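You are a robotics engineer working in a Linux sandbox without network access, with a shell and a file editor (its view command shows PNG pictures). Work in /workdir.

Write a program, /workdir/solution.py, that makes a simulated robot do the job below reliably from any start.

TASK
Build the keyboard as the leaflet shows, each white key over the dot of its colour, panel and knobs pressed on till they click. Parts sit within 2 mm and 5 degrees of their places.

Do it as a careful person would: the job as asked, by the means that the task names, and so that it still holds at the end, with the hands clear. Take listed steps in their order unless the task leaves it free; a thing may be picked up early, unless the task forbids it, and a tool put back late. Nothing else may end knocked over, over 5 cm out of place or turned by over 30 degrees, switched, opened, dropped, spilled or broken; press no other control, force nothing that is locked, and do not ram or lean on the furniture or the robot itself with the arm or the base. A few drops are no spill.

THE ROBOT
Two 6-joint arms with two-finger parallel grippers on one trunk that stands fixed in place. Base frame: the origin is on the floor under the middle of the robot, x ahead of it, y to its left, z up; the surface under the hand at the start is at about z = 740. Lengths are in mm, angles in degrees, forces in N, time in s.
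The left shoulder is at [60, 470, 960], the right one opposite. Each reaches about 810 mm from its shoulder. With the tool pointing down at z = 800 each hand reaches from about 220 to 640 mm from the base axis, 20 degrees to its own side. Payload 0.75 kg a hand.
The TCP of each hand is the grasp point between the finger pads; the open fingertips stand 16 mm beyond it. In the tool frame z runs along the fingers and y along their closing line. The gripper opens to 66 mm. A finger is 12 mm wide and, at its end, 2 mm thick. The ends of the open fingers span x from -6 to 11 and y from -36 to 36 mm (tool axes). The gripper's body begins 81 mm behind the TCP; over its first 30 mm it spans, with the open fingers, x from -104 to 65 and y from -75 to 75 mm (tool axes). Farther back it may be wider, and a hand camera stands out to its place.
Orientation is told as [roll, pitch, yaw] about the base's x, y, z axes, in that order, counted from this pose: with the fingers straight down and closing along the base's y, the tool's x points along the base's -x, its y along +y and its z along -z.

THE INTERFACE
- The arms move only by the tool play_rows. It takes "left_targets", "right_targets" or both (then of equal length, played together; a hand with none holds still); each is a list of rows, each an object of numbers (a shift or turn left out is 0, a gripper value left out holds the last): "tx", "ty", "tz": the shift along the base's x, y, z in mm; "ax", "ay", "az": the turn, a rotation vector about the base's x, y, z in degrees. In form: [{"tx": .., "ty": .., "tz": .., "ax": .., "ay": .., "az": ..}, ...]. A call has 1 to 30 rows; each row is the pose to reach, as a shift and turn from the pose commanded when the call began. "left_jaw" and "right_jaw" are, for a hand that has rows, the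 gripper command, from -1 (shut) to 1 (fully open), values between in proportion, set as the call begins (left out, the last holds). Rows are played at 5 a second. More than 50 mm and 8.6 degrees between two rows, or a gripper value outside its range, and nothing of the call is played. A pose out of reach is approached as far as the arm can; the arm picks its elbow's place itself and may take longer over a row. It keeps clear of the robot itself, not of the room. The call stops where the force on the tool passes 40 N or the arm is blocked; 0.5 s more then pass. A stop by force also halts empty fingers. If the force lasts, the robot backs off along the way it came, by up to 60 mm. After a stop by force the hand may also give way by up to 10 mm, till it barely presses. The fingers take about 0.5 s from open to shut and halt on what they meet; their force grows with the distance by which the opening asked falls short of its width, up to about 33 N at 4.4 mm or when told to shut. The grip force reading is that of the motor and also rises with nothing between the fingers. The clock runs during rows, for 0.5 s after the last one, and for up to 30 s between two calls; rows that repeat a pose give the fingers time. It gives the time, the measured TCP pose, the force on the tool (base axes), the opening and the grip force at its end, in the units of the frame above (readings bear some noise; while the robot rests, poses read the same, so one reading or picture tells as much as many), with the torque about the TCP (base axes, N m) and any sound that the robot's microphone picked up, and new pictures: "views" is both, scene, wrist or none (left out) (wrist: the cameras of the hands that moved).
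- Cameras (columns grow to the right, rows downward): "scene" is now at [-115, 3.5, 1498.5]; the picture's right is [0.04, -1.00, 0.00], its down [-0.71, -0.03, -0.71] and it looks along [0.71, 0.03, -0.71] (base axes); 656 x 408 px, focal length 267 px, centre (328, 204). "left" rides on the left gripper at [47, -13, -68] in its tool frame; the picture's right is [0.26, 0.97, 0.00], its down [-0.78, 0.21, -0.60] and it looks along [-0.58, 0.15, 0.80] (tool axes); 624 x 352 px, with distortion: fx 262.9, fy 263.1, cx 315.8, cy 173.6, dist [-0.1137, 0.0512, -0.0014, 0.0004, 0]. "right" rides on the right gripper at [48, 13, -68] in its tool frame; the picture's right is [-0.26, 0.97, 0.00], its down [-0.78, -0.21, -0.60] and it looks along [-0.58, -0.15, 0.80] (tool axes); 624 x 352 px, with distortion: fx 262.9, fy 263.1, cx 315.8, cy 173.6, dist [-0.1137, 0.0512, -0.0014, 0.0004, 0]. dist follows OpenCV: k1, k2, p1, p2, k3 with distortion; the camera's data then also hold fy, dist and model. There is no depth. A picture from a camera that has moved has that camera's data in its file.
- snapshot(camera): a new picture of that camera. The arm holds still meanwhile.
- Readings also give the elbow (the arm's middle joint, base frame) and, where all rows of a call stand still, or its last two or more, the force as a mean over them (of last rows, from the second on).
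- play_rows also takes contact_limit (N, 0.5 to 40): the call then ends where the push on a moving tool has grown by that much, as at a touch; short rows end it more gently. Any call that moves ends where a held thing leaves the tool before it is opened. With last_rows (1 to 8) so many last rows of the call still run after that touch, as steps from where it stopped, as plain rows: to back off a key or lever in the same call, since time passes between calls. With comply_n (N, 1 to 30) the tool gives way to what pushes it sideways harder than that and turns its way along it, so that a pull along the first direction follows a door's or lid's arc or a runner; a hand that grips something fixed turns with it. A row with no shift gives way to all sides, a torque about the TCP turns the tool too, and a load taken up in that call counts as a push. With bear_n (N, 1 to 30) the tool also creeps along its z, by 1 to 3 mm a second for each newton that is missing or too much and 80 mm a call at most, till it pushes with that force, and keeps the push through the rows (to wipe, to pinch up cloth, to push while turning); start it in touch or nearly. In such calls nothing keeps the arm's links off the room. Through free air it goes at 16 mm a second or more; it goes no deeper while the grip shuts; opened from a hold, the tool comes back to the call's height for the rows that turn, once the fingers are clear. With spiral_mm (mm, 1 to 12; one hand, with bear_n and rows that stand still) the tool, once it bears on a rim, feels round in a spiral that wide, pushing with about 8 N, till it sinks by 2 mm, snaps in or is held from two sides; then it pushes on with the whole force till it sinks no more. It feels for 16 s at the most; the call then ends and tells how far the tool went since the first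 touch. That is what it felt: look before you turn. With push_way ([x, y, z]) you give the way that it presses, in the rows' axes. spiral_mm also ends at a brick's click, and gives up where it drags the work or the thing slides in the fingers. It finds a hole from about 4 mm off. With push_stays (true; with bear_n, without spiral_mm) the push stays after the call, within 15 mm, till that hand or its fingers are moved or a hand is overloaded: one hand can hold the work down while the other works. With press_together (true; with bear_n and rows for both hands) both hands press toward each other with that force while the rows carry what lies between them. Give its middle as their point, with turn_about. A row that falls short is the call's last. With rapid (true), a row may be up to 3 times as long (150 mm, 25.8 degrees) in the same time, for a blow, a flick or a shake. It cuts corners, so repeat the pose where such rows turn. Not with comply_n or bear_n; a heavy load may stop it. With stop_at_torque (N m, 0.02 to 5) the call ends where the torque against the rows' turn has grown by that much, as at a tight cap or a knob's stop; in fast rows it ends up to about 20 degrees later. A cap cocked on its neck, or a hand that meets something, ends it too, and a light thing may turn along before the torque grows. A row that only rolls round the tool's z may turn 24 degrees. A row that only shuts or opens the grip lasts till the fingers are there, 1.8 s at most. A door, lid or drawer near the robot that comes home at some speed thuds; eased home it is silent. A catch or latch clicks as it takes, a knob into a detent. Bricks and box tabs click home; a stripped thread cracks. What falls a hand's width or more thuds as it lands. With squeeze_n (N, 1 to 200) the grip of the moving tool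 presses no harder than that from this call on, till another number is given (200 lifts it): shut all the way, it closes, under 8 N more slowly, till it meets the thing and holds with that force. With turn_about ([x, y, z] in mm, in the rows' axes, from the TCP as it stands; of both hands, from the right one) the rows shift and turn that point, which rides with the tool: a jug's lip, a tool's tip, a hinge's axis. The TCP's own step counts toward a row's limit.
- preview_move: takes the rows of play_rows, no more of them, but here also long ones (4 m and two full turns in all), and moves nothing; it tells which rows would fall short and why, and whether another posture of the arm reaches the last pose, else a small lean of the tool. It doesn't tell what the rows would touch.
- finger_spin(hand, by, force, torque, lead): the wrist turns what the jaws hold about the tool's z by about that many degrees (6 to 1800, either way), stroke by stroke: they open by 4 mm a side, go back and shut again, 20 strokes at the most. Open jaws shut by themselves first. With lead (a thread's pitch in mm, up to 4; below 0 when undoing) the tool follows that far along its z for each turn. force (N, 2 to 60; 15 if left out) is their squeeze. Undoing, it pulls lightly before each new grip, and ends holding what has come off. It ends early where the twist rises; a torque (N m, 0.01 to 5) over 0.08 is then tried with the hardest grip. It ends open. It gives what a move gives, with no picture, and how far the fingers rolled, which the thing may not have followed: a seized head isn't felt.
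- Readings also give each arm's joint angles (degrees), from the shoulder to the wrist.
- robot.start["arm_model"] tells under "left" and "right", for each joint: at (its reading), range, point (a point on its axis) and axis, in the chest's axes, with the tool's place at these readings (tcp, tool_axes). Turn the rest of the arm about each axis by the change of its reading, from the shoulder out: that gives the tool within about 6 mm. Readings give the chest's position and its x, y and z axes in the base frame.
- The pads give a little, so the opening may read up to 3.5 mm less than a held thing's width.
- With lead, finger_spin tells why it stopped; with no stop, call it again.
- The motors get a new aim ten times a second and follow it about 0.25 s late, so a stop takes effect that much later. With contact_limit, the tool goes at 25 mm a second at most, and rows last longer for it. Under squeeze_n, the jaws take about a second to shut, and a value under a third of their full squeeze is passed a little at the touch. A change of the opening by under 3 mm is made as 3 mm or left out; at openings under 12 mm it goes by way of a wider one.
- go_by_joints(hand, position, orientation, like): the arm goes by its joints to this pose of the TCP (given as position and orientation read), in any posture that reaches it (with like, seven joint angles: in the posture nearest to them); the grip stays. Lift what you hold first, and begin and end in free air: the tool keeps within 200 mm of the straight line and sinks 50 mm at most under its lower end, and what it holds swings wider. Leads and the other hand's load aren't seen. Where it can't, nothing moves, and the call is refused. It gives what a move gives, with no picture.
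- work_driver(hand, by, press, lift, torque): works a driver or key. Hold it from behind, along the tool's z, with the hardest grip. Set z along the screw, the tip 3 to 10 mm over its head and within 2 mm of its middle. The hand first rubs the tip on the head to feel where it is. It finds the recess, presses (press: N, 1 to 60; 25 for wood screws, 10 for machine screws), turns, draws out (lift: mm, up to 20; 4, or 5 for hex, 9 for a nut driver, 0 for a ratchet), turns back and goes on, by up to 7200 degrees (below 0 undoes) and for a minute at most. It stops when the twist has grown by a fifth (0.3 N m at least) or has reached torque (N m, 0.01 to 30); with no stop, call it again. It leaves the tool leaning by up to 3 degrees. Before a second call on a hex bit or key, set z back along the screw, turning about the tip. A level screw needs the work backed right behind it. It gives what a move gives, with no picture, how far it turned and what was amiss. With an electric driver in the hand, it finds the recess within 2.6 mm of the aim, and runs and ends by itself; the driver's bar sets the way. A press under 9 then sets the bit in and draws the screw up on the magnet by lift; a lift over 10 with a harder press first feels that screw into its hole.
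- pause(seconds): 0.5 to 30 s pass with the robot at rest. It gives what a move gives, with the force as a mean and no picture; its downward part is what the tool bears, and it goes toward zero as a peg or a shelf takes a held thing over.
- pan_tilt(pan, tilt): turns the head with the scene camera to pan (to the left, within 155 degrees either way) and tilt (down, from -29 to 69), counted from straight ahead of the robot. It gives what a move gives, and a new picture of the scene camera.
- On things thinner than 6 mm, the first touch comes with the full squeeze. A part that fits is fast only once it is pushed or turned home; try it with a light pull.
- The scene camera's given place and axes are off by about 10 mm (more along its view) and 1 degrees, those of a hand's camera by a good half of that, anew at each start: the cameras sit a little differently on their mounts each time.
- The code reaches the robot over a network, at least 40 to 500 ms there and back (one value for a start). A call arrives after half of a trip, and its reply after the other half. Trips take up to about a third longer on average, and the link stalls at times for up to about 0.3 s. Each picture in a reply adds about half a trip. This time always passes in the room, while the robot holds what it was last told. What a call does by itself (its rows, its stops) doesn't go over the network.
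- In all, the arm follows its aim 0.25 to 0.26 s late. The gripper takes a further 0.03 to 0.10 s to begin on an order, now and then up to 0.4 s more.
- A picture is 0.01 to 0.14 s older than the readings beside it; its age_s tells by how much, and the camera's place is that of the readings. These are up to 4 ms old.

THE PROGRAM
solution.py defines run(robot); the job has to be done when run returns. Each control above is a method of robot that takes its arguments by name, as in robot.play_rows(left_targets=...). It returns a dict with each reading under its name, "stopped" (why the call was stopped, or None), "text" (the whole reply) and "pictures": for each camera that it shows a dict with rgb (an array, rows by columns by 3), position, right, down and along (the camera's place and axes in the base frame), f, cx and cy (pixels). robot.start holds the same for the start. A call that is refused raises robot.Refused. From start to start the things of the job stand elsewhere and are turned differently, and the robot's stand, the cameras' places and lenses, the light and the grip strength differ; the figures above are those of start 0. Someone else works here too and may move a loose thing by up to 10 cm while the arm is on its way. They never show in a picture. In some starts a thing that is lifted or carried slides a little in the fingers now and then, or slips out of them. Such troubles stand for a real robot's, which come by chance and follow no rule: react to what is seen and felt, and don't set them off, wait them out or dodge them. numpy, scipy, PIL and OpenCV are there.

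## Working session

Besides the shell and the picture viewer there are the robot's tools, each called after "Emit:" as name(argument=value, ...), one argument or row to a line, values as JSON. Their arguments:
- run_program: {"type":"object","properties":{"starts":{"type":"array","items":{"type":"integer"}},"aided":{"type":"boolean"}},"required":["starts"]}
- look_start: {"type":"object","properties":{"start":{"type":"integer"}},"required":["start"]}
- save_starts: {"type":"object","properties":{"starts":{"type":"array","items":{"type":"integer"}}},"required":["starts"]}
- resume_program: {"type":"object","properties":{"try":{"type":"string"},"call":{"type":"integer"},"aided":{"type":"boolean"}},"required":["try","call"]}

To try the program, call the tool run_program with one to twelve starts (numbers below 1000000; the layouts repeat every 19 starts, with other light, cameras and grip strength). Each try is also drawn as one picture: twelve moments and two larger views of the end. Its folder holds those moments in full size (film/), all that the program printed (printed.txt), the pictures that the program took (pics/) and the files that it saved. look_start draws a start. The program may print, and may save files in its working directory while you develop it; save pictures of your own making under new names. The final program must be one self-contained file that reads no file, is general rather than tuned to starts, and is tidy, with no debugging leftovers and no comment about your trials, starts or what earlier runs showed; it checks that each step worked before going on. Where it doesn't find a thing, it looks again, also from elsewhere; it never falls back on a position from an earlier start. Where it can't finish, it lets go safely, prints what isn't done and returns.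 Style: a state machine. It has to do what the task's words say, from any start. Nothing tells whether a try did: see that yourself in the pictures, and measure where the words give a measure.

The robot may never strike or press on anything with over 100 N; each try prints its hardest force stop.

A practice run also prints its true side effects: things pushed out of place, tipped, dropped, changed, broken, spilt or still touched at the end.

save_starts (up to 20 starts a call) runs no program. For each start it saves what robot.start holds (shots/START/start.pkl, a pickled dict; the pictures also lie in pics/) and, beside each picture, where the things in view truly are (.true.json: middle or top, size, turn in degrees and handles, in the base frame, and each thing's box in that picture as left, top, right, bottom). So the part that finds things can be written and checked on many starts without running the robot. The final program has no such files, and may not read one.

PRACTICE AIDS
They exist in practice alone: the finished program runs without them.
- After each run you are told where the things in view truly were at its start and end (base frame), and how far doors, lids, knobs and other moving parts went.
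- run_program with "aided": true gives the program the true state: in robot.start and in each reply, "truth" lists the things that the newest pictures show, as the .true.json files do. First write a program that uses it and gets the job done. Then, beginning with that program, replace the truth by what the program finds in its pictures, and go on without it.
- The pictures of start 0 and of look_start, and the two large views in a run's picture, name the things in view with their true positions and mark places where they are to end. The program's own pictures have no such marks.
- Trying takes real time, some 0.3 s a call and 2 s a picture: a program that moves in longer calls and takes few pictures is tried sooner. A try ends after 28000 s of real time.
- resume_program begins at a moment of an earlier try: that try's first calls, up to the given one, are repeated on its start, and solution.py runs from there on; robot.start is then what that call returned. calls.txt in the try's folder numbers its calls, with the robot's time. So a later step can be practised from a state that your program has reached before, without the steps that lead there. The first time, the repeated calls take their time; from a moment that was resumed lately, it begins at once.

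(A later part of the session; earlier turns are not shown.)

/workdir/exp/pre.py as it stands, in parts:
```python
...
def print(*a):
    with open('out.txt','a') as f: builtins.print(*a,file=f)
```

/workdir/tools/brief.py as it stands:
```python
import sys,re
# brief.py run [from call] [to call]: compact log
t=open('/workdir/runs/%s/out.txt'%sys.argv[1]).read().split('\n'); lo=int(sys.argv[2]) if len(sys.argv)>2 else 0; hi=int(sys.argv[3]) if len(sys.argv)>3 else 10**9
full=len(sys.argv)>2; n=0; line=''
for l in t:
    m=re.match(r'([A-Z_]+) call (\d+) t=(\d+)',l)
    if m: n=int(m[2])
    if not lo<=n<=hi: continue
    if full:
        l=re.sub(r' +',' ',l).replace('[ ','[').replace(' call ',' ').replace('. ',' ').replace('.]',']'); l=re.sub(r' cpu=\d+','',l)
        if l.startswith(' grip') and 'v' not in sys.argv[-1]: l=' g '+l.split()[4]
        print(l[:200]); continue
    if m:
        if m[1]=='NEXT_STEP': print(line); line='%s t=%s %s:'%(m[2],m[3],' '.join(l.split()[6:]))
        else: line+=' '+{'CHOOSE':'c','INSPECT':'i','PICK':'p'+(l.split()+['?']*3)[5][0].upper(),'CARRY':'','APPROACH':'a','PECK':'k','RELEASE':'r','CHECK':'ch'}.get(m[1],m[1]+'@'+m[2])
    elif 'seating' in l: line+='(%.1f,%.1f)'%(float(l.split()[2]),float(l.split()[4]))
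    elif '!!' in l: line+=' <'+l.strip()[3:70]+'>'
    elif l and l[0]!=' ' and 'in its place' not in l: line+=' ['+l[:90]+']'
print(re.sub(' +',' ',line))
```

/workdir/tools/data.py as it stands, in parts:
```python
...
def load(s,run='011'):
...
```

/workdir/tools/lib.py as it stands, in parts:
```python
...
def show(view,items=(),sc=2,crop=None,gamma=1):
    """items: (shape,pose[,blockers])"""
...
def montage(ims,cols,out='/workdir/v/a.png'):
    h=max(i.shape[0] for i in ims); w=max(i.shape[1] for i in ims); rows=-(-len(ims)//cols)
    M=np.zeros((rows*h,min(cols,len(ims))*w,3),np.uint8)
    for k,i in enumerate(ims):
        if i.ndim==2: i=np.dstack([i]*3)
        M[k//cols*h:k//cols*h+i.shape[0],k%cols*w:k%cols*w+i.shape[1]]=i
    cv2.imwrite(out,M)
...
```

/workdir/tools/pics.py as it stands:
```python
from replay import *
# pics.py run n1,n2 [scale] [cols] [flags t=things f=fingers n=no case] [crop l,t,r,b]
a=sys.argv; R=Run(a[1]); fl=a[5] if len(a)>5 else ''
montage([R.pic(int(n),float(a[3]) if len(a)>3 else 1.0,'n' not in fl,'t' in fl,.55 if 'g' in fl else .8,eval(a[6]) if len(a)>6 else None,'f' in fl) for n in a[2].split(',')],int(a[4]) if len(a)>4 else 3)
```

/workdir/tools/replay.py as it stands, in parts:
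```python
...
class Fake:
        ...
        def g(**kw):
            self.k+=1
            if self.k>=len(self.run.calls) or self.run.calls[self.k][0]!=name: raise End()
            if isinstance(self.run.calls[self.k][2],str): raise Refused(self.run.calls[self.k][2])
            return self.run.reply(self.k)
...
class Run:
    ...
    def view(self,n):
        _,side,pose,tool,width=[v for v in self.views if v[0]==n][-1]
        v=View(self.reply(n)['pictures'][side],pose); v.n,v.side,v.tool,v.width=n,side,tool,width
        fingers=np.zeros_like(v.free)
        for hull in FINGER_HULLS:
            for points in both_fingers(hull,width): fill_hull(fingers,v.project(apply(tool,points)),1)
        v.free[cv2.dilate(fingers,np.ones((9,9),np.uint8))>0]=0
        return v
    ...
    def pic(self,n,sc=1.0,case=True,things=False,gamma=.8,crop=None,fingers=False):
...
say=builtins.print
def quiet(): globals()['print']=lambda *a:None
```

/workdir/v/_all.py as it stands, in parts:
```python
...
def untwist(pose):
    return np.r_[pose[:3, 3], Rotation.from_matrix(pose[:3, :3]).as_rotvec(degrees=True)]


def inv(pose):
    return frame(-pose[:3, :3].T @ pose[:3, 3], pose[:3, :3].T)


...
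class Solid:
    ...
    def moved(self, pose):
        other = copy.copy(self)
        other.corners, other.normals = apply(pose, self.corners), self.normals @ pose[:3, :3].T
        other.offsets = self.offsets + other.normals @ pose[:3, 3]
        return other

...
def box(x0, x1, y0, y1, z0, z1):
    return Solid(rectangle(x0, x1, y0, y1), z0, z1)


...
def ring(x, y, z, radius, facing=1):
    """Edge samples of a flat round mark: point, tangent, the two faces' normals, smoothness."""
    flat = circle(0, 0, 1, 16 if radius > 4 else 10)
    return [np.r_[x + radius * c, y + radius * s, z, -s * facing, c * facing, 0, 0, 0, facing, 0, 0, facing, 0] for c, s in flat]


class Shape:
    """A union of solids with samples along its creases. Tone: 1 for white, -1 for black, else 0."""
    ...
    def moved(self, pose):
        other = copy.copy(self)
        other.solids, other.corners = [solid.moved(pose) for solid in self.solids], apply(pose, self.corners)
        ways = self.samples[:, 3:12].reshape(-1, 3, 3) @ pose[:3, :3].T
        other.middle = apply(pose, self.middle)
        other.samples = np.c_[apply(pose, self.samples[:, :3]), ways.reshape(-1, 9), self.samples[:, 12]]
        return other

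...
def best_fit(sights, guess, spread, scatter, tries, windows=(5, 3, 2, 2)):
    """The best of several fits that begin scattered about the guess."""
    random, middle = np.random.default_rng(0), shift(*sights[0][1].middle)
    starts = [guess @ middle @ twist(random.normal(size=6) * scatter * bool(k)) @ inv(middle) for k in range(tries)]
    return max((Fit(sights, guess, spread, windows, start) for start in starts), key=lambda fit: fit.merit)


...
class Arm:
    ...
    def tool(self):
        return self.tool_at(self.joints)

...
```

```bash
cd /workdir/tools; cat > t.py <<'E'
from replay import *
quiet()
ims=[]
def domed(pitch,r,z,base=None):
    s=Shape([box(-6.9, 6.9, -92, 92, 0, 5.9)], [ring(0, y, 5.9, 2.2) for y in (-86, 86)]+[ring(0,pitch*k,z,r) for k in range(-6,7)])
    return s
H={(d,ns[0]):(site,g) for d,ns,name,site,g,sk,side in pickle.load(open('/workdir/v/held.pkl','rb')) if name=='strip'}
for d,n0,ns in (('017_start13',24,(24,25,28)),('017_start0',46,(46,47,49)),('017_start13',67,(67,68,70))):
    R=Run(d); site,g=H[d,n0]
    for n in ns:
        v=R.view(n); S=domed(12.75,2.7,8.55).moved(inv(site))
        sp=np.array([2,.2,1.2,.1,.6,.8])
        f=best_fit([(v,S,())],v.tool@g[0],sp,sp*.6,10)
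        say(d,n,'%.2f %.2f'%(f.share,f.ends),untwist(inv(v.tool@g[0])@f.pose))
        if n==ns[min(1,len(ns)-1)]: ims.append(show(v,[(S,f.pose)],sc=2.5,crop=(260,0,430,376)))
montage(ims,4)
E
python3 t.py; cd ..; python3 tools/brief.py 017_start13 63 135 | cut -c1-150 | grep -v "^ case\|^ g \|^PECK"
```

```text
017_start13 24 0.46 0.43 [ 1.28  0.11  0.71 -0.03  0.69  0.09]
017_start13 25 0.58 0.46 [ 1.33  0.09  0.84 -0.04  0.65  0.05]
017_start13 28 0.57 0.40 [ 1.11  0.24  0.29 -0.06  0.89  0.08]
017_start0 46 0.71 0.63 [-0.95 -0.15  0.41  0.06 -0.72  0.22]
017_start0 47 0.64 0.57 [-1.31  0.17  1.19  0.04  0.01 -0.09]
017_start0 49 0.68 0.58 [-0.91 -0.16  0.36  0.06 -0.86  0.24]
017_start13 67 0.50 0.39 [-1.1  -0.07 -0.22  0.05 -1.   -0.27]
017_start13 68 0.55 0.42 [-1.08 -0.06 -0.21  0.04 -0.92 -0.25]
017_start13 70 0.43 0.33 [-0.57  0.21  0.92  0.    2.22  1.21]
PICK 63 t=210 right contact strip
 sink 65 drop 11.0 miss [-0.64 -0.75 1.31] [0.1 -0.1 -0.4] q [34 28 112 -2 42 -38] F [0.5, 0.2, 2.4]
 held 67 share 0.80 change [1.7 -0.1 -0.1 0.0 0.0 -0.5]
CARRY 67 t=219 right contact strip
APPROACH 67 t=219 right contact strip
 held 68 share 0.90 change [-0.1 -0.0 -0.0 0.0 -0.0 0.1]
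 sink 70 drop 13.5 miss [4.14 -0.87 15.28] [0.9 -0.3 -0.4] q [32 50 63 -2 68 -55] F [-3.0, -3.7, 23.6]
 held 70 share 0.85 change [6.7 -0.1 -1.5 -0.0 7.1 0.4]
 seating aside 8.04 rise 23.88 [4.03 5.57 15.18 -6.80 -0.87 0.69]
 sink 75 drop 13.5 miss [1.81 1.19 4.71] [0.2 -0.3 -0.5] q [29 47 70 6 61 -62] F [2.8, 4.8, 15.7]
 held 75 share 0.93 change [-5.8 -0.1 0.0 -0.0 0.0 0.1]
 seating aside 4.53 rise 6.88 [2.62 -2.75 6.13 0.59 -0.52 0.76]
 sink 78 drop 13.5 miss [0.31 -4.33 4.54] [-0.2 0.5 0.3] q [30 48 69 5 62 -60] F [-5.5, -4.0, 13.8]
 held 78 share 0.96 change [3.6 -0.0 -0.0 0.0 -0.0 -0.2]
 seating aside 2.23 rise 6.61 [1.70 0.56 6.07 -0.42 0.26 -0.35]
 sink 82 drop 13.5 miss [2.97 -2.05 14.01] [0.3 0.1 -0.0] q [29 46 70 5 62 -60] F [-7.7, -8.0, 22.8]
 held 82 share 0.85 change [3.3 0.1 -0.4 -0.0 6.8 -0.1]
 seating aside 3.03 rise 23.82 [1.52 1.81 15.09 -6.82 -0.40 -0.06]
 sink 85 drop 13.5 miss [2.81 -0.17 11.03] [0.7 -0.4 -0.4] q [27 45 75 14 56 -69] F [-2.6, -4.1, 16.9]
 held 85 share 0.87 change [-0.7 0.0 -1.1 0.0 10.0 0.2]
 seating aside 5.11 rise 24.15 [3.00 2.38 11.41 -10.00 -0.60 0.20]
 sink 89 drop 13.5 miss [2.59 -0.21 11.73] [0.5 -0.3 -0.3] q [22 43 81 28 52 -83] F [-4.4, -6.7, 19.6]
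 held 89 share 0.77 change [-2.7 0.3 -0.1 0.0 10.1 0.0]
 seating aside 5.44 rise 25.56 [2.31 -4.40 13.12 -9.76 -0.58 0.09]
 sink 92 drop 12.0 miss [2.72 -0.22 11.28] [0.4 -0.6 0.2] q [19 44 84 44 51 -97] F [-11.0, -8.7, 18.0]
 held 92 share 0.62 change [-1.1 -0.4 -1.6 0.0 8.5 0.5]
 seating aside 4.70 rise 22.80 [4.56 -1.17 12.73 -7.89 -0.24 0.08]
 sink 95 drop 11.5 miss [2.11 1.44 10.73] [0.5 -0.8 -0.0] q [17 44 88 57 52 -110] F [-11.4, -8.0, 18.7]
 held 95 share 0.07 change [0.0 0.0 -0.0 0.0 0.0 -0.0]
 seating aside 1.31 rise 14.91 [0.46 0.72 13.75 0.91 -0.31 -0.54]
 sink 98 drop 11.5 miss [2.02 0.08 9.75] [0.0 -0.2 -0.2] q [17 44 87 56 52 -109] F [-14.7, -11.1, 18.1]
 held 98 share 0.20 change [0.0 0.0 -0.0 0.0 0.0 -0.0]
 seating aside 0.88 rise 13.82 [0.02 0.87 13.52 0.23 -0.10 0.15]
 sink 101 drop 11.5 miss [2.27 1.79 10.18] [0.1 -0.4 -0.3] q [17 45 86 56 53 -108] F [-14.2, -8.3, 15.8]
 held 101 share 0.17 change [0.0 0.0 -0.0 0.0 0.0 -0.0]
 seating aside 3.75 rise 14.09 [3.65 0.65 13.57 0.40 -0.40 0.05]
CARRY 102 t=295 right contact strip
HAND_OVER 102 t=295 right contact strip
 held 103 share 0.14 change [0.0 0.0 -0.0 0.0 0.0 -0.0]
 sink 108 drop 11.0 miss [-1.03 -2.22 0.33] [-0.3 0.0 -0.0] q [46 33 92 75 51 112] F [-0.1, 0.7, 2.4]
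 held 113 share 0.75 change [9.0 0.2 4.7 -0.1 1.6 0.3]
CARRY 113 t=325 left contact strip
HAND_OVER 113 t=325 left contact strip
 held 114 share 0.81 change [-3.6 0.0 0.0 -0.0 -0.0 0.0]
 sink 118 drop 11.0 miss [0.65 1.66 2.90] [0.2 0.0 -0.2] q [33 31 90 45 80 108] F [7.5, 4.2, -1.9]
 held 124 share 0.60 change [-2.3 0.5 0.0 -0.0 0.0 -0.6]
CARRY 124 t=355 right contact strip
STAGE 124 t=355 right contact strip
 sink 127 drop 4.0 miss [0.39 -0.88 -0.02] [-0.1 -0.1 0.3] q [-2 36 111 84 31 60] F [-5.9, -0.7, 3.2]
CHOOSE 129 t=368 right contact strip
 -> right strip [130 -170 -11 0 0 -45] cost 0.3 fit 0.2 site [0.0 0.0 3.2] lean 0 open 27
INSPECT 129 t=368 right contact strip
 observe 131 right gone: [] new: []
 measure 131 132 True strip [0.8 4.0 0.1 -0.0 -0.0 -0.2] at [133.4 -167.8 -10.4 -0.0 -0.0 -45.2]
 -> right strip [133 -168 -10 -0 -0 -45] cost 0.3 fit 0.2 site [0.0 0.0 3.2] lean 0 open 27
PICK 132 t=382 right contact strip
 sink 134 drop 11.0 miss [1.17 -0.01 1.79] [0.2 0.0 0.1] q [14 51 66 -2 65 -27] F [2.5, 0.4, 2.8]
 held 136 share 0.65 change [1.1 -0.3 -1.0 0.1 0.7 -0.3]
```

```bash
cd /workdir; python3 tools/brief.py 017_start17 | cut -c1-900; python3 tools/brief.py 017_start17 34 56 | cut -c1-150 | grep -v "^ g \|^PECK"; python3 tools/brief.py 017_start17 127 150 | cut -c1-200 | grep -v "^ g \|^PECK"; python3 - <<'E'
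import pickle
L=pickle.load(open('runs/017_start17/log.pkl','rb')); print([v[0] for v in L['views']][14:60])
E
```

```text
 SURVEY@2
17 t=79 panel: c i pL STAGE@26 c i pR a k(4.9,20.7) k(5.6,20.9) k(5.5,21.3) k(6.1,21.4) k(5.7,21.2) k(4.2,21.1) k(10.5,21.2) k(3.5,21.3) k(1.4,21.2) k(4.9,21.2) k STAGE@74 c i pR a k(4.0,20.9) k(3.7,20.9) k(7.6,21.4) k(6.0,21.3) k(5.8,21.3) k(10.4,21.2) k(6.2,21.3) k(6.0,21.3) k(3.8,21.4) k(5.8,21.4) k STAGE@120 c i pR a k(1.4,5.0) r PRESS@137 <143 heard: snap> <144 stopped in row 3 (right hand): the force on the tool passed its> [stopped: stopped in row 3 (right hand): the force on the tool passed its limit at 40 N (th] BACK_OFF@144 c FIND@145 GIVE_UP@194 [not done: panel, knob 1, pink key, black key 1, black key 2, black key 3, black key 4, bla] FINISH@194 END@195
PICK 34 t=136 right panel
 sink 36 drop 11.0 miss [-0.81 0.14 0.08] [-0.2 0.4 0.1] q [57 57 59 -18 87 -26] F [-6.9, -11.3, 4.2]
 held 38 share 0.81 change [1.6 0.1 0.1 -0.0 0.0 0.3]
CARRY 38 t=145 right panel
APPROACH 38 t=145 right panel
 held 40 share 0.87 change [-0.0 -0.3 0.3 0.1 -0.1 -0.1]
 case 40 [0.93 -1.08 0.27 -0.09 -0.23 0.20]
 sink 42 drop 20.5 miss [4.12 3.78 19.01] [-1.0 1.3 -0.5] q [31 57 48 25 61 113] F [2.4, -1.1, 15.5]
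 held 42 share 0.85 change [0.1 0.0 -0.1 -0.1 1.3 -0.0]
 case 42 [0.71 0.16 -0.12 -0.10 0.02 0.10]
 seating aside 4.91 rise 20.74 [3.43 3.31 20.81 0.10 -1.20 -0.19]
 sink 46 drop 20.5 miss [3.35 4.42 19.22] [-1.0 1.0 -0.5] q [30 57 49 26 61 112] F [-9.3, -7.3, 15.0]
 held 46 share 0.85 change [-0.0 -0.0 -0.1 0.0 0.9 -0.1]
 case 46 [-0.21 0.11 0.02 0.02 0.04 0.03]
 seating aside 5.64 rise 20.85 [3.60 4.21 20.95 0.07 -1.12 -0.16]
 sink 51 drop 20.5 miss [3.05 3.74 19.05] [-0.8 1.2 -0.6] q [30 57 49 28 61 110] F [-4.6, -4.2, 13.1]
 held 51 share 0.84 change [-0.2 -0.0 -0.1 0.1 1.0 -0.1]
 case 51 [-0.12 0.18 -0.59 0.11 0.06 -0.08]
 seating aside 5.51 rise 21.30 [4.10 3.64 21.40 0.05 -1.03 0.08]
 sink 54 drop 20.5 miss [3.00 4.63 20.00] [-0.9 1.3 -0.7] q [30 56 51 29 59 109] F [-0.2, -2.6, 14.2]
 held 54 share 0.84 change [0.9 0.0 -0.1 0.0 1.3 -0.0]
 case 54 [0.08 0.04 0.26 0.14 -0.00 -0.06]
 seating aside 6.10 rise 21.37 [2.05 5.73 21.33 -0.18 -1.07 0.11]
 sink 57 drop 20.5 miss [3.27 3.63 19.44] [-0.9 1.2 -0.3] q [29 56 52 31 58 107] F [-11.1, -7.1, 13.7]
 held 57 share 0.83 change [0.0 -0.0 -0.1 -0.0 1.4 -0.0]
 case 57 [0.01 0.08 -0.33 -0.09 -0.02 -0.00]
 seating aside 5.66 rise 21.23 [3.34 4.30 21.32 -0.06 -0.92 -0.27]

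PICK 127 t=361 right panel
 sink 129 drop 11.0 miss [0.65 0.50 0.57] [0.3 -0.1 -0.0] q [53 48 78 -20 76 -27] F [-3.6, -4.3, 2.5]
 held 131 share 0.93 change [0.1 0.1 0.3 -0.2 0.1 -0.2]
CARRY 131 t=369 right panel
APPROACH 131 t=369 right panel
 held 133 share 0.90 change [0.0 -0.3 0.4 0.1 -0.0 -0.0]
 case 133 [1.97 -0.23 0.06 -0.06 -0.24 0.39]
 sink 135 drop 20.5 miss [0.17 0.01 1.24] [-0.0 0.3 0.1] q [31 59 47 24 62 113] F [5.5, 2.0, 3.4]
 held 135 share 0.91 change [-0.1 0.0 -0.1 -0.1 0.1 0.0]
 case 135 [-1.37 0.25 -0.98 0.31 0.56 -0.23]
 seating aside 1.43 rise 5.00 [1.19 0.38 4.89 -0.17 -0.60 0.18]
RELEASE 135 t=383 right panel
PRESS 137 t=386 right panel
 sink 139 drop 20.2 miss [1.12 1.09 4.55] [-0.1 0.4 -0.1] q [37 56 51 12 48 152] F [1.2, 0.1, 6.3]
 press 140 6 F [2.0, 3.1, 12.6] moved [-0.59 -0.88 -0.15] dq [0.11 -0.11 0.10 -0.66 0.17 -0.45] cmd [0.02 2.29 0.83 -0.79 0.83 0.28]
 press 141 12 F [3.6, 4.6, 13.8] moved [-1.68 -1.64 -0.29] dq [0.35 -0.23 0.16 -1.75 0.46 -0.15] cmd [-0.22 3.27 1.35 -1.03 1.36 -0.01]
 press 142 18 F [16.8, 14.8, 20.0] moved [-2.11 -1.93 -0.63] dq [0.51 -0.30 0.28 -2.41 0.44 -0.49] cmd [-0.38 4.20 1.82 -1.70 2.20 0.33]
 !! 143 heard: snap
 press 143 24 F [17.0, 17.7, 26.1] moved [-3.29 -3.40 -1.70] dq [0.72 -0.28 0.16 -3.57 1.03 -0.58] cmd [-0.59 5.03 2.52 -1.88 2.43 0.42]
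 !! 144 stopped in row 3 (right hand): the force on the tool passed its limit at 40 N (the readings are from after the stop); the commanded pose is now the measured one
stopped: stopped in row 3 (right hand): the force on the tool passed its limit at 40 N (the readings are from after the stop); the commanded pose is now the measured one
BACK_OFF 144 t=401 right panel
CHOOSE 145 t=402 right panel
FIND 145 t=402 right panel
 observe 146 right gone: [] new: []
 observe 147 right gone: [] new: []
 observe 149 left gone: [] new: []
 observe 150 left gone: [] new: []
 observe 151 left gone: [] new: []
 observe 153 right gone: [] new: [('strip', 0.83)]
 observe 154 right gone: [] new: []
 observe 155 right gone: [] new: []
 observe 156 right gone: [] new: []
 observe 157 right gone: [] new: []
 observe 158 right gone: [] new: []
 observe 159 right gone: [] new: []
 observe 160 right gone: [] new: [('pink?', 0.52)]
 observe 161 right gone: [] new: [('yellow?', 0.6)]
 observe 162 right gone: [] new: []
 observe 164 left gone: [] new: []
 observe 165 left gone: ['black'] new: []
 observe 166 left gone: [] new: []
 observe 167 left gone: [] new: [('black', 0.78)]
 observe 168 left gone: [] new: []
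 observe 169 left gone: [] new: []
 observe 170 left gone: [] new: []
 observe 171 left gone: [] new: []
 observe 173 right gone: [] new: []
 observe 174 right gone: [] new: []
 observe 176 left gone: [] new: []
 observe 177 left gone: [] new: []
 observe 178 left gone: [] new: []
 observe 179 left gone: [] new: []
 observe 181 right gone: [] new: []
 observe 182 right gone: [] new: []
 observe 183 right gone: [] new: []
 observe 184 right gone: [] new: []
 observe 185 right gone: [] new: []
 observe 186 right gone: [] new: [('red?', 0.55)]
 observe 187 right gone: [] new: []
 observe 189 left gone: [] new: []
 observe 190 left gone: [] new: []
 observe 191 left gone: [] new: []
 observe 192 left gone: [] new: []
 observe 193 left gone: [] new: []
 observe 194 left gone: [] new: []

[19, 20, 26, 33, 34, 38, 40, 42, 46, 51, 54, 57, 60, 63, 66, 69, 73, 79, 80, 84, 85, 87, 90, 94, 98, 102, 107, 110, 113, 116, 119, 125, 127, 131, 133, 135, 146, 147, 149, 150, 151, 153, 154, 155, 156, 157]
```

```bash
cd /workdir; python3 tools/pics.py 017_start17 40,42,69,87,133,135 1.5 2; grep -v "^$" runs/017_start17/printed.txt | head -5
```

```text
(no output)
```

View /workdir/v/a.png

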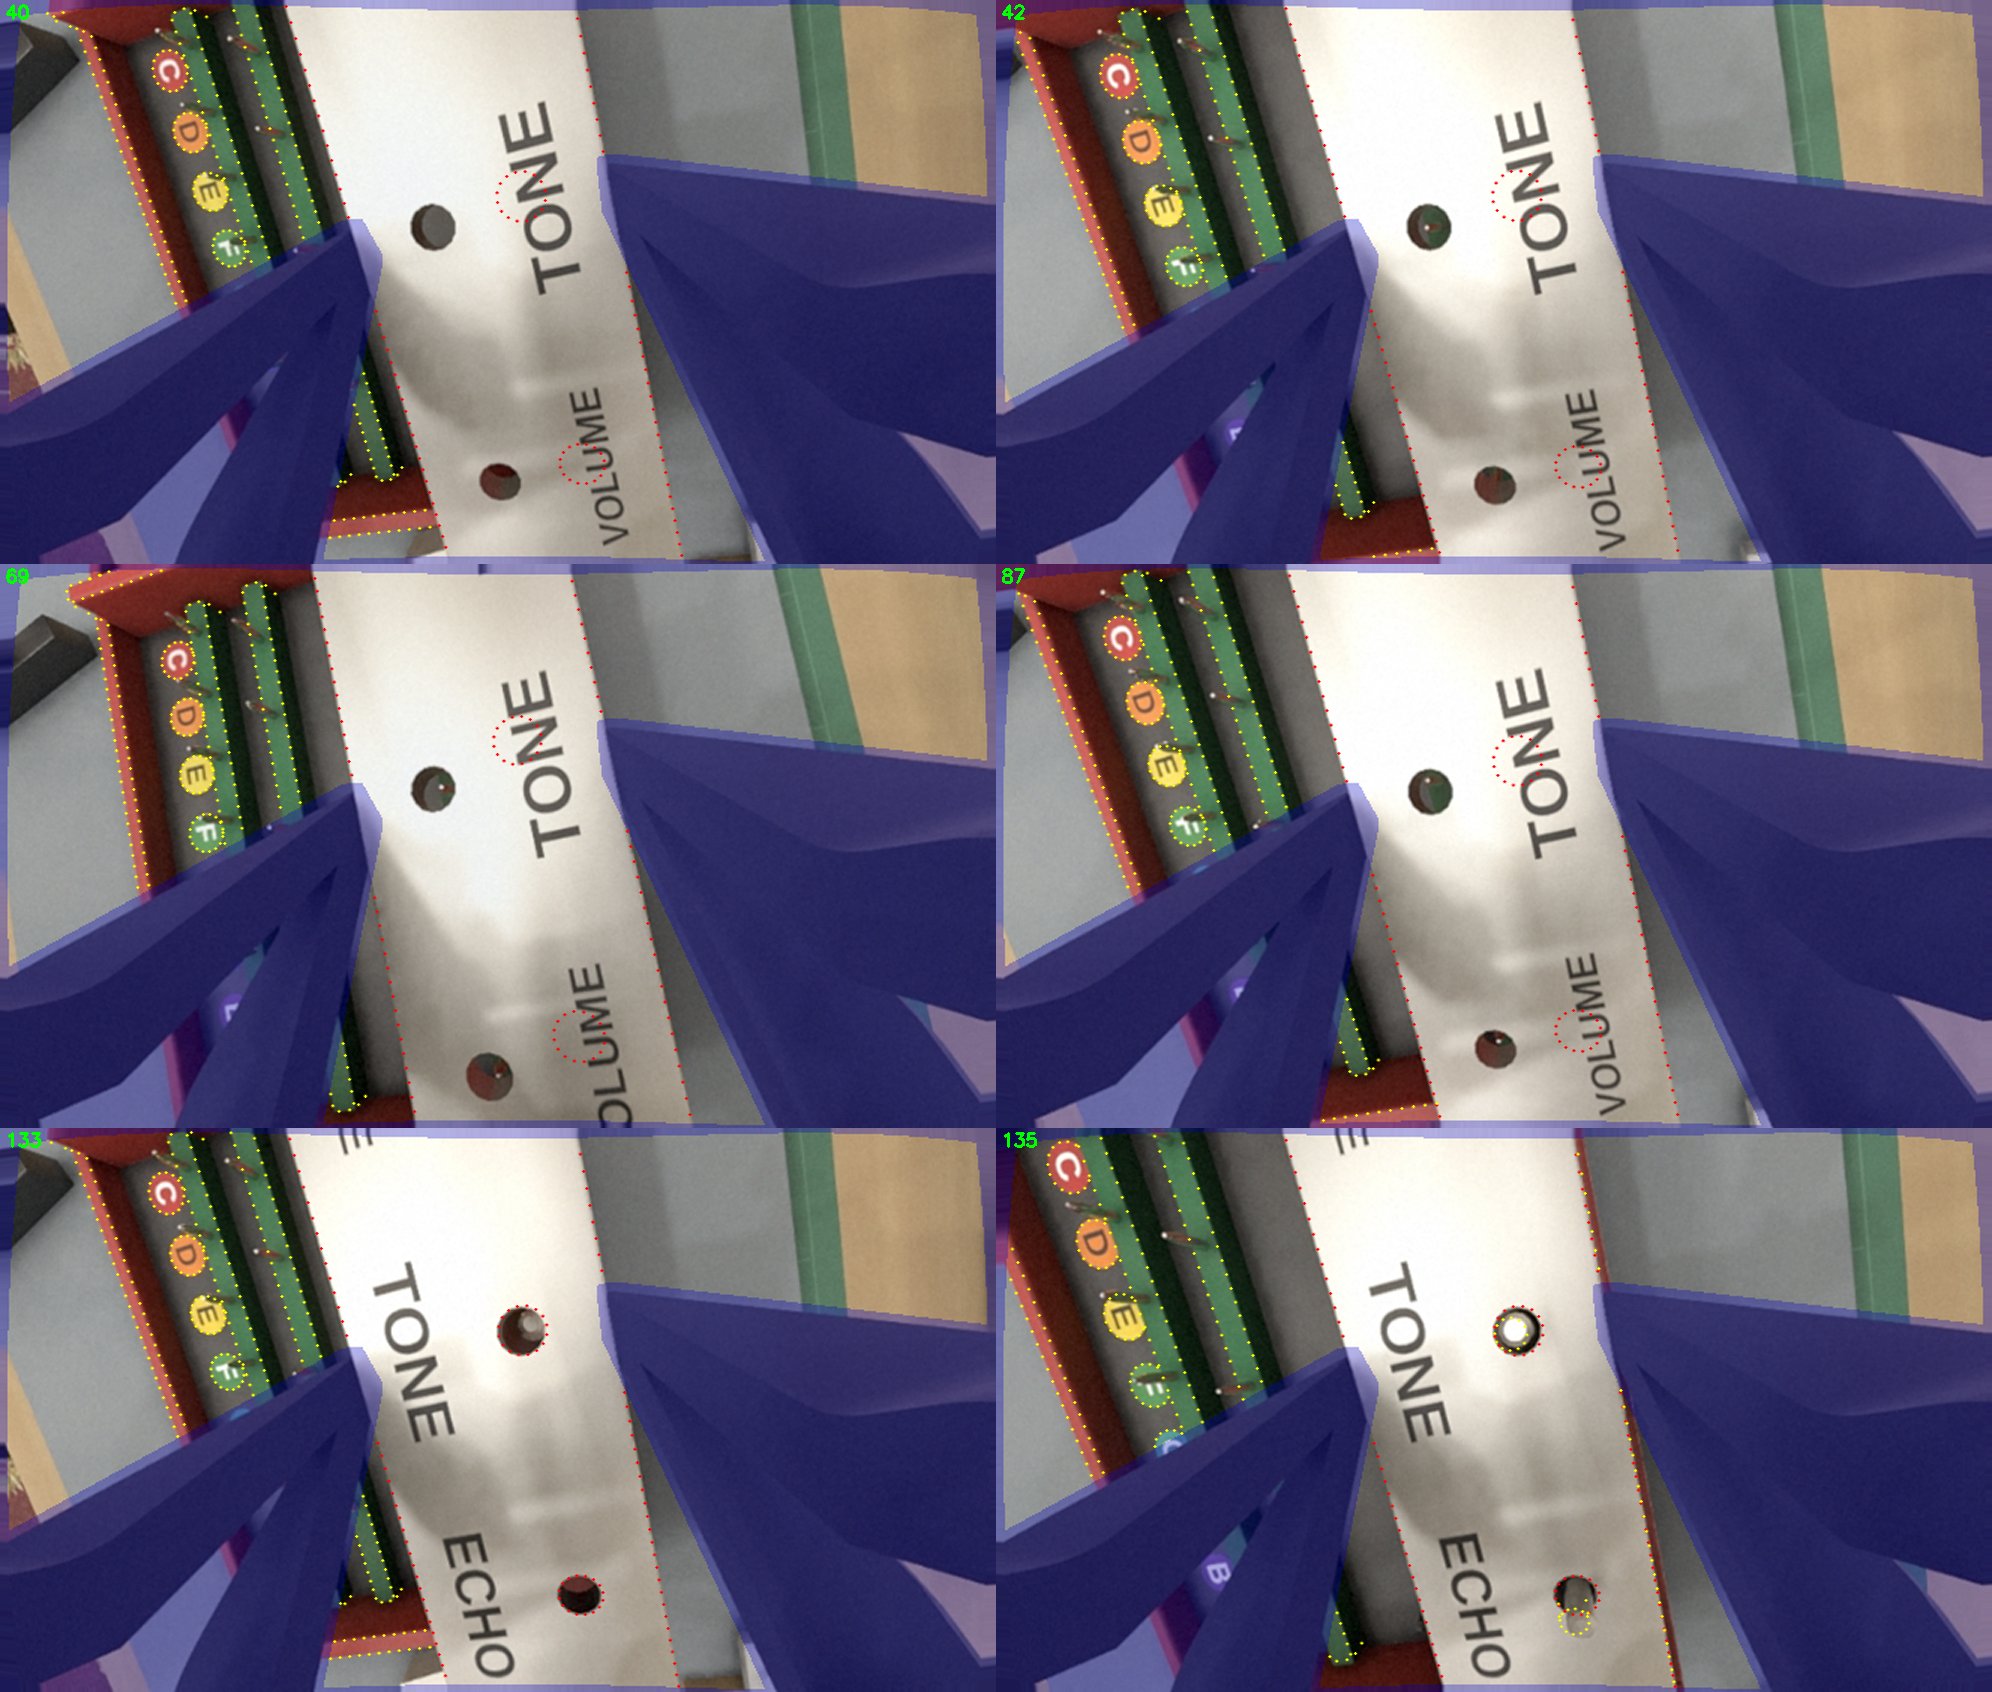

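```bash
cd /workdir; python3 tools/brief.py 017_start14 | cut -c1-300; python3 - <<'E'
import sys; sys.path.insert(0,'tools')
from replay import *
R=Run('017_start0'); R1=Run('017_start14')
ns=[s[1]+1 for s in R1.states if s[0]=='check']; print(ns)
montage([R.pic(n,1.0,gamma=.6) for n in (360,384,412)]+[R1.pic(n,1.0,gamma=.6) for n in ns if n!=ns[1]],3)
E
```

```text
 SURVEY@2
17 t=76 wheel: c i c i pR  STAGE@26 c i pL  a k(1.2,6.4) r ch(0.6,2.6)
44 t=160 teal key: c i pL  HAND_OVER@51  STAGE@62 c i pR  a k(0.3,4.8) r ch(0.2,-0.1)
80 t=279 black key 1: c i pL  a k(0.5,1.6) r ch(2.7,-6.1)
95 t=322 black key 2: c i pL  a k(0.9,2.7) r ch(0.6,-2.1)
108 t=358 : FINISH@108 END@109
[44, 80, 95, 108]
```

View /workdir/v/a.png

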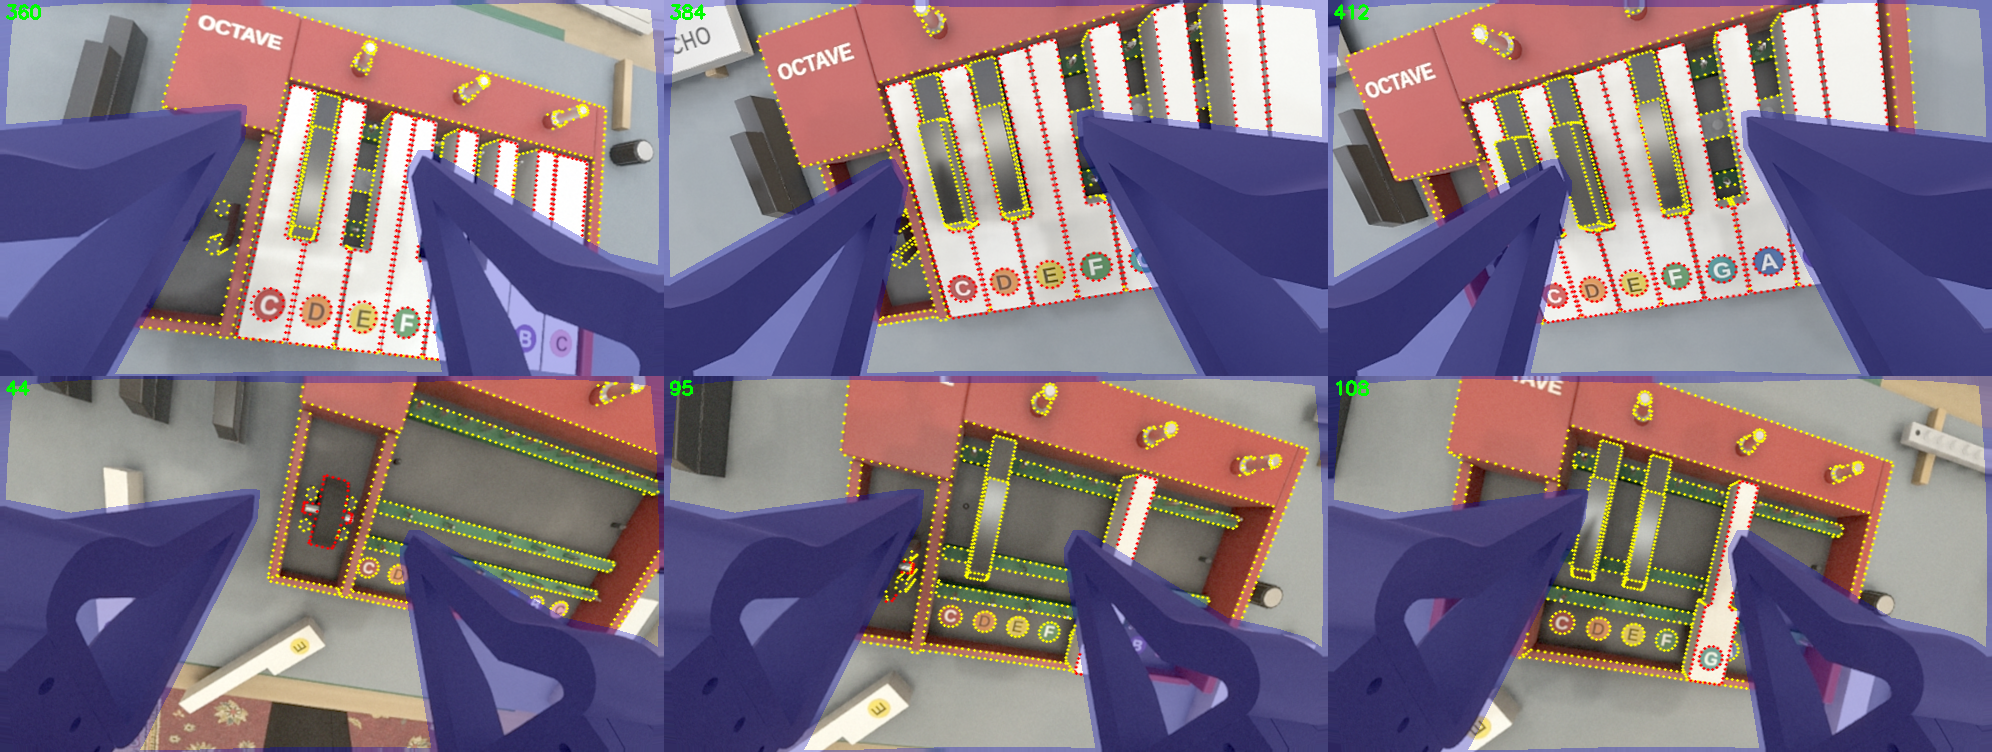

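```bash
cd /workdir/tools; python3 - <<'E'
import pickle
L=pickle.load(open('/workdir/runs/017_start17/log.pkl','rb')); r=L['calls'][143][2]; print([k for k in r if 'left' not in k and 'right' not in k]); print({k:r[k] for k in r if 'heard' in k or 'sound' in k})
L=pickle.load(open('/workdir/runs/017_start0/log.pkl','rb')); print(L['calls'][245][2]['text'][:700])
E
tail -1 ../runs/017_start0/out.txt; cat plan.py | head -40; cat ../exp/cals.py | cut -c1-160 | tail -12
```

```text
['stopped', 'text', 't', 'chest position', 'chest axes', 'head pan, tilt', 'heard', 'pictures']
{'heard': 'snap'}
t: 801.2
left_position: [431.4, 571.3, 959.6]
left_orientation: [6.5, -0.6, -65.0]
left_contact_force: [1.4, 1.0, -0.6]
left_ft_torque: [0.02, -0.01, 0.03]
left_width: 23.6
left_finger_force: 0.0
left_joint angles: [-14.9, 3.7, 0.0, 105.3, -0.6, 64.5, -79.7]
left_elbow: [135.9, 489.8, 1256.0]
right_position: [443.4, -311.3, 849.5]
right_orientation: [2.2, 29.0, 141.5]
right_contact_force: [0.4, 0.0, 0.5]
right_ft_torque: [0.02, -0.02, 0.04]
right_width: 0.0
right_finger_force: 26.2
right_joint angles: [35.8, 20.1, 0.0, 111.0, -38.7, 49.8, -79.4]
right_elbow: [189.0, -377.1, 1221.2]
right joints allow a turn about the tool's z of: [250.0, -90.0]
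chest position: [-0.0, 0.1, 959.9]
chest axes: 
END call 452 t=1437 cpu=124
from det import *
def layout(s):
    T=json.load(open(f'/workdir/shots/{s}/pics/000_scene.true.json'))['things']
    p=[t for t in T if 'panel' in t['name']][0]['centre']; B=Bench(shift(p[0]-184,p[1]-273,759.5))
    for t in T:
        try: sh,P=truth_pose(t)
        except KeyError: continue
        if sh is not KNOB: B.things.append(Thing(sh,P,.9))
    rng=np.random.default_rng(s)
    while sum(t.shape is KNOB for t in B.things)<3:
        P=B.case@shift(rng.uniform(0,150),rng.uniform(-330,-130),-10.5)
        if Relief(B).room(apply(P,np.c_[circle(0,0,22,12),np.zeros(12)])).min()>0: B.things.append(Thing(KNOB,P,.9))
    return B
class R: start=pickle.load(open('/workdir/shots/0/start.pkl','rb'))
arms=[Arm(R,k) for k in ('left','right')]
if __name__=='__main__':
  for s in map(int,sys.argv[1].split(',')):
    B=layout(s); out=[]; t0=time.time()
    for st in STEPS:
        c=[t for t in B.things if t.shape is st.shape]
        if not c: out.append(st.name[:3]+' none'); B.fitted.append(st.shape.moved(st.slots[0])); continue
        res=[(Planner(arms,B,st,t).first_grip(),t) for t in c]; (cost,arm,g),t=min(res,key=lambda r:r[0][0])
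        fit=''.join(a.side[0] for a,gr in Planner(arms,B,st,t).fitting if len(gr))
        out.append(f"{st.name[:3]} {arm.side[0] if arm else '-'}{cost:.0f}>{fit.upper()}")
        B.things.remove(t); B.fitted.append(st.shape.moved(st.slots[0]))
        if t.shape in STANDS: B.stands.append((STANDS[t.shape],t.pose))
    print(s,B.case[:2,3].astype(int),round(time.time()-t0),' '.join(out))
NAMES=['red','orange','yellow','green','teal','blue','purple','pink']
GAUGE={0:(2,-2),13:(9.6,3.7),14:(6,.7),17:(-2.4,1.3),18:(1.7,-.2)}
def truth_pose(t,st):
    n=t['name'].split()[0]
    sh=WHITE_KEYS[NAMES.index(n)] if n in NAMES else dict(black=BLACK_KEY,contact=STRIP,control=PANEL,modulation=WHEEL,ribbed=KNOB)[n]
    return sh,shift(*GAUGE[st])@shift(*t['centre'])@turn('z',t['yaw']+90)@shift(*-sh.middle)@shift(z=-1.5*(n=='contact'))
def multi(sights,T,spread,n=10,jit=(3.5,3.5,1,.3,.3,1.5)):
    rng=np.random.default_rng(0); best=None; c=shift(*sights[0][1].middle)
    for k in range(n):
        f=Fit(sights,T,spread,(5,3,2,2),T@c@twist(rng.normal(size=6)*jit*bool(k))@inv(c))
        if best is None or f.count>best.count: best=f
    return best
```

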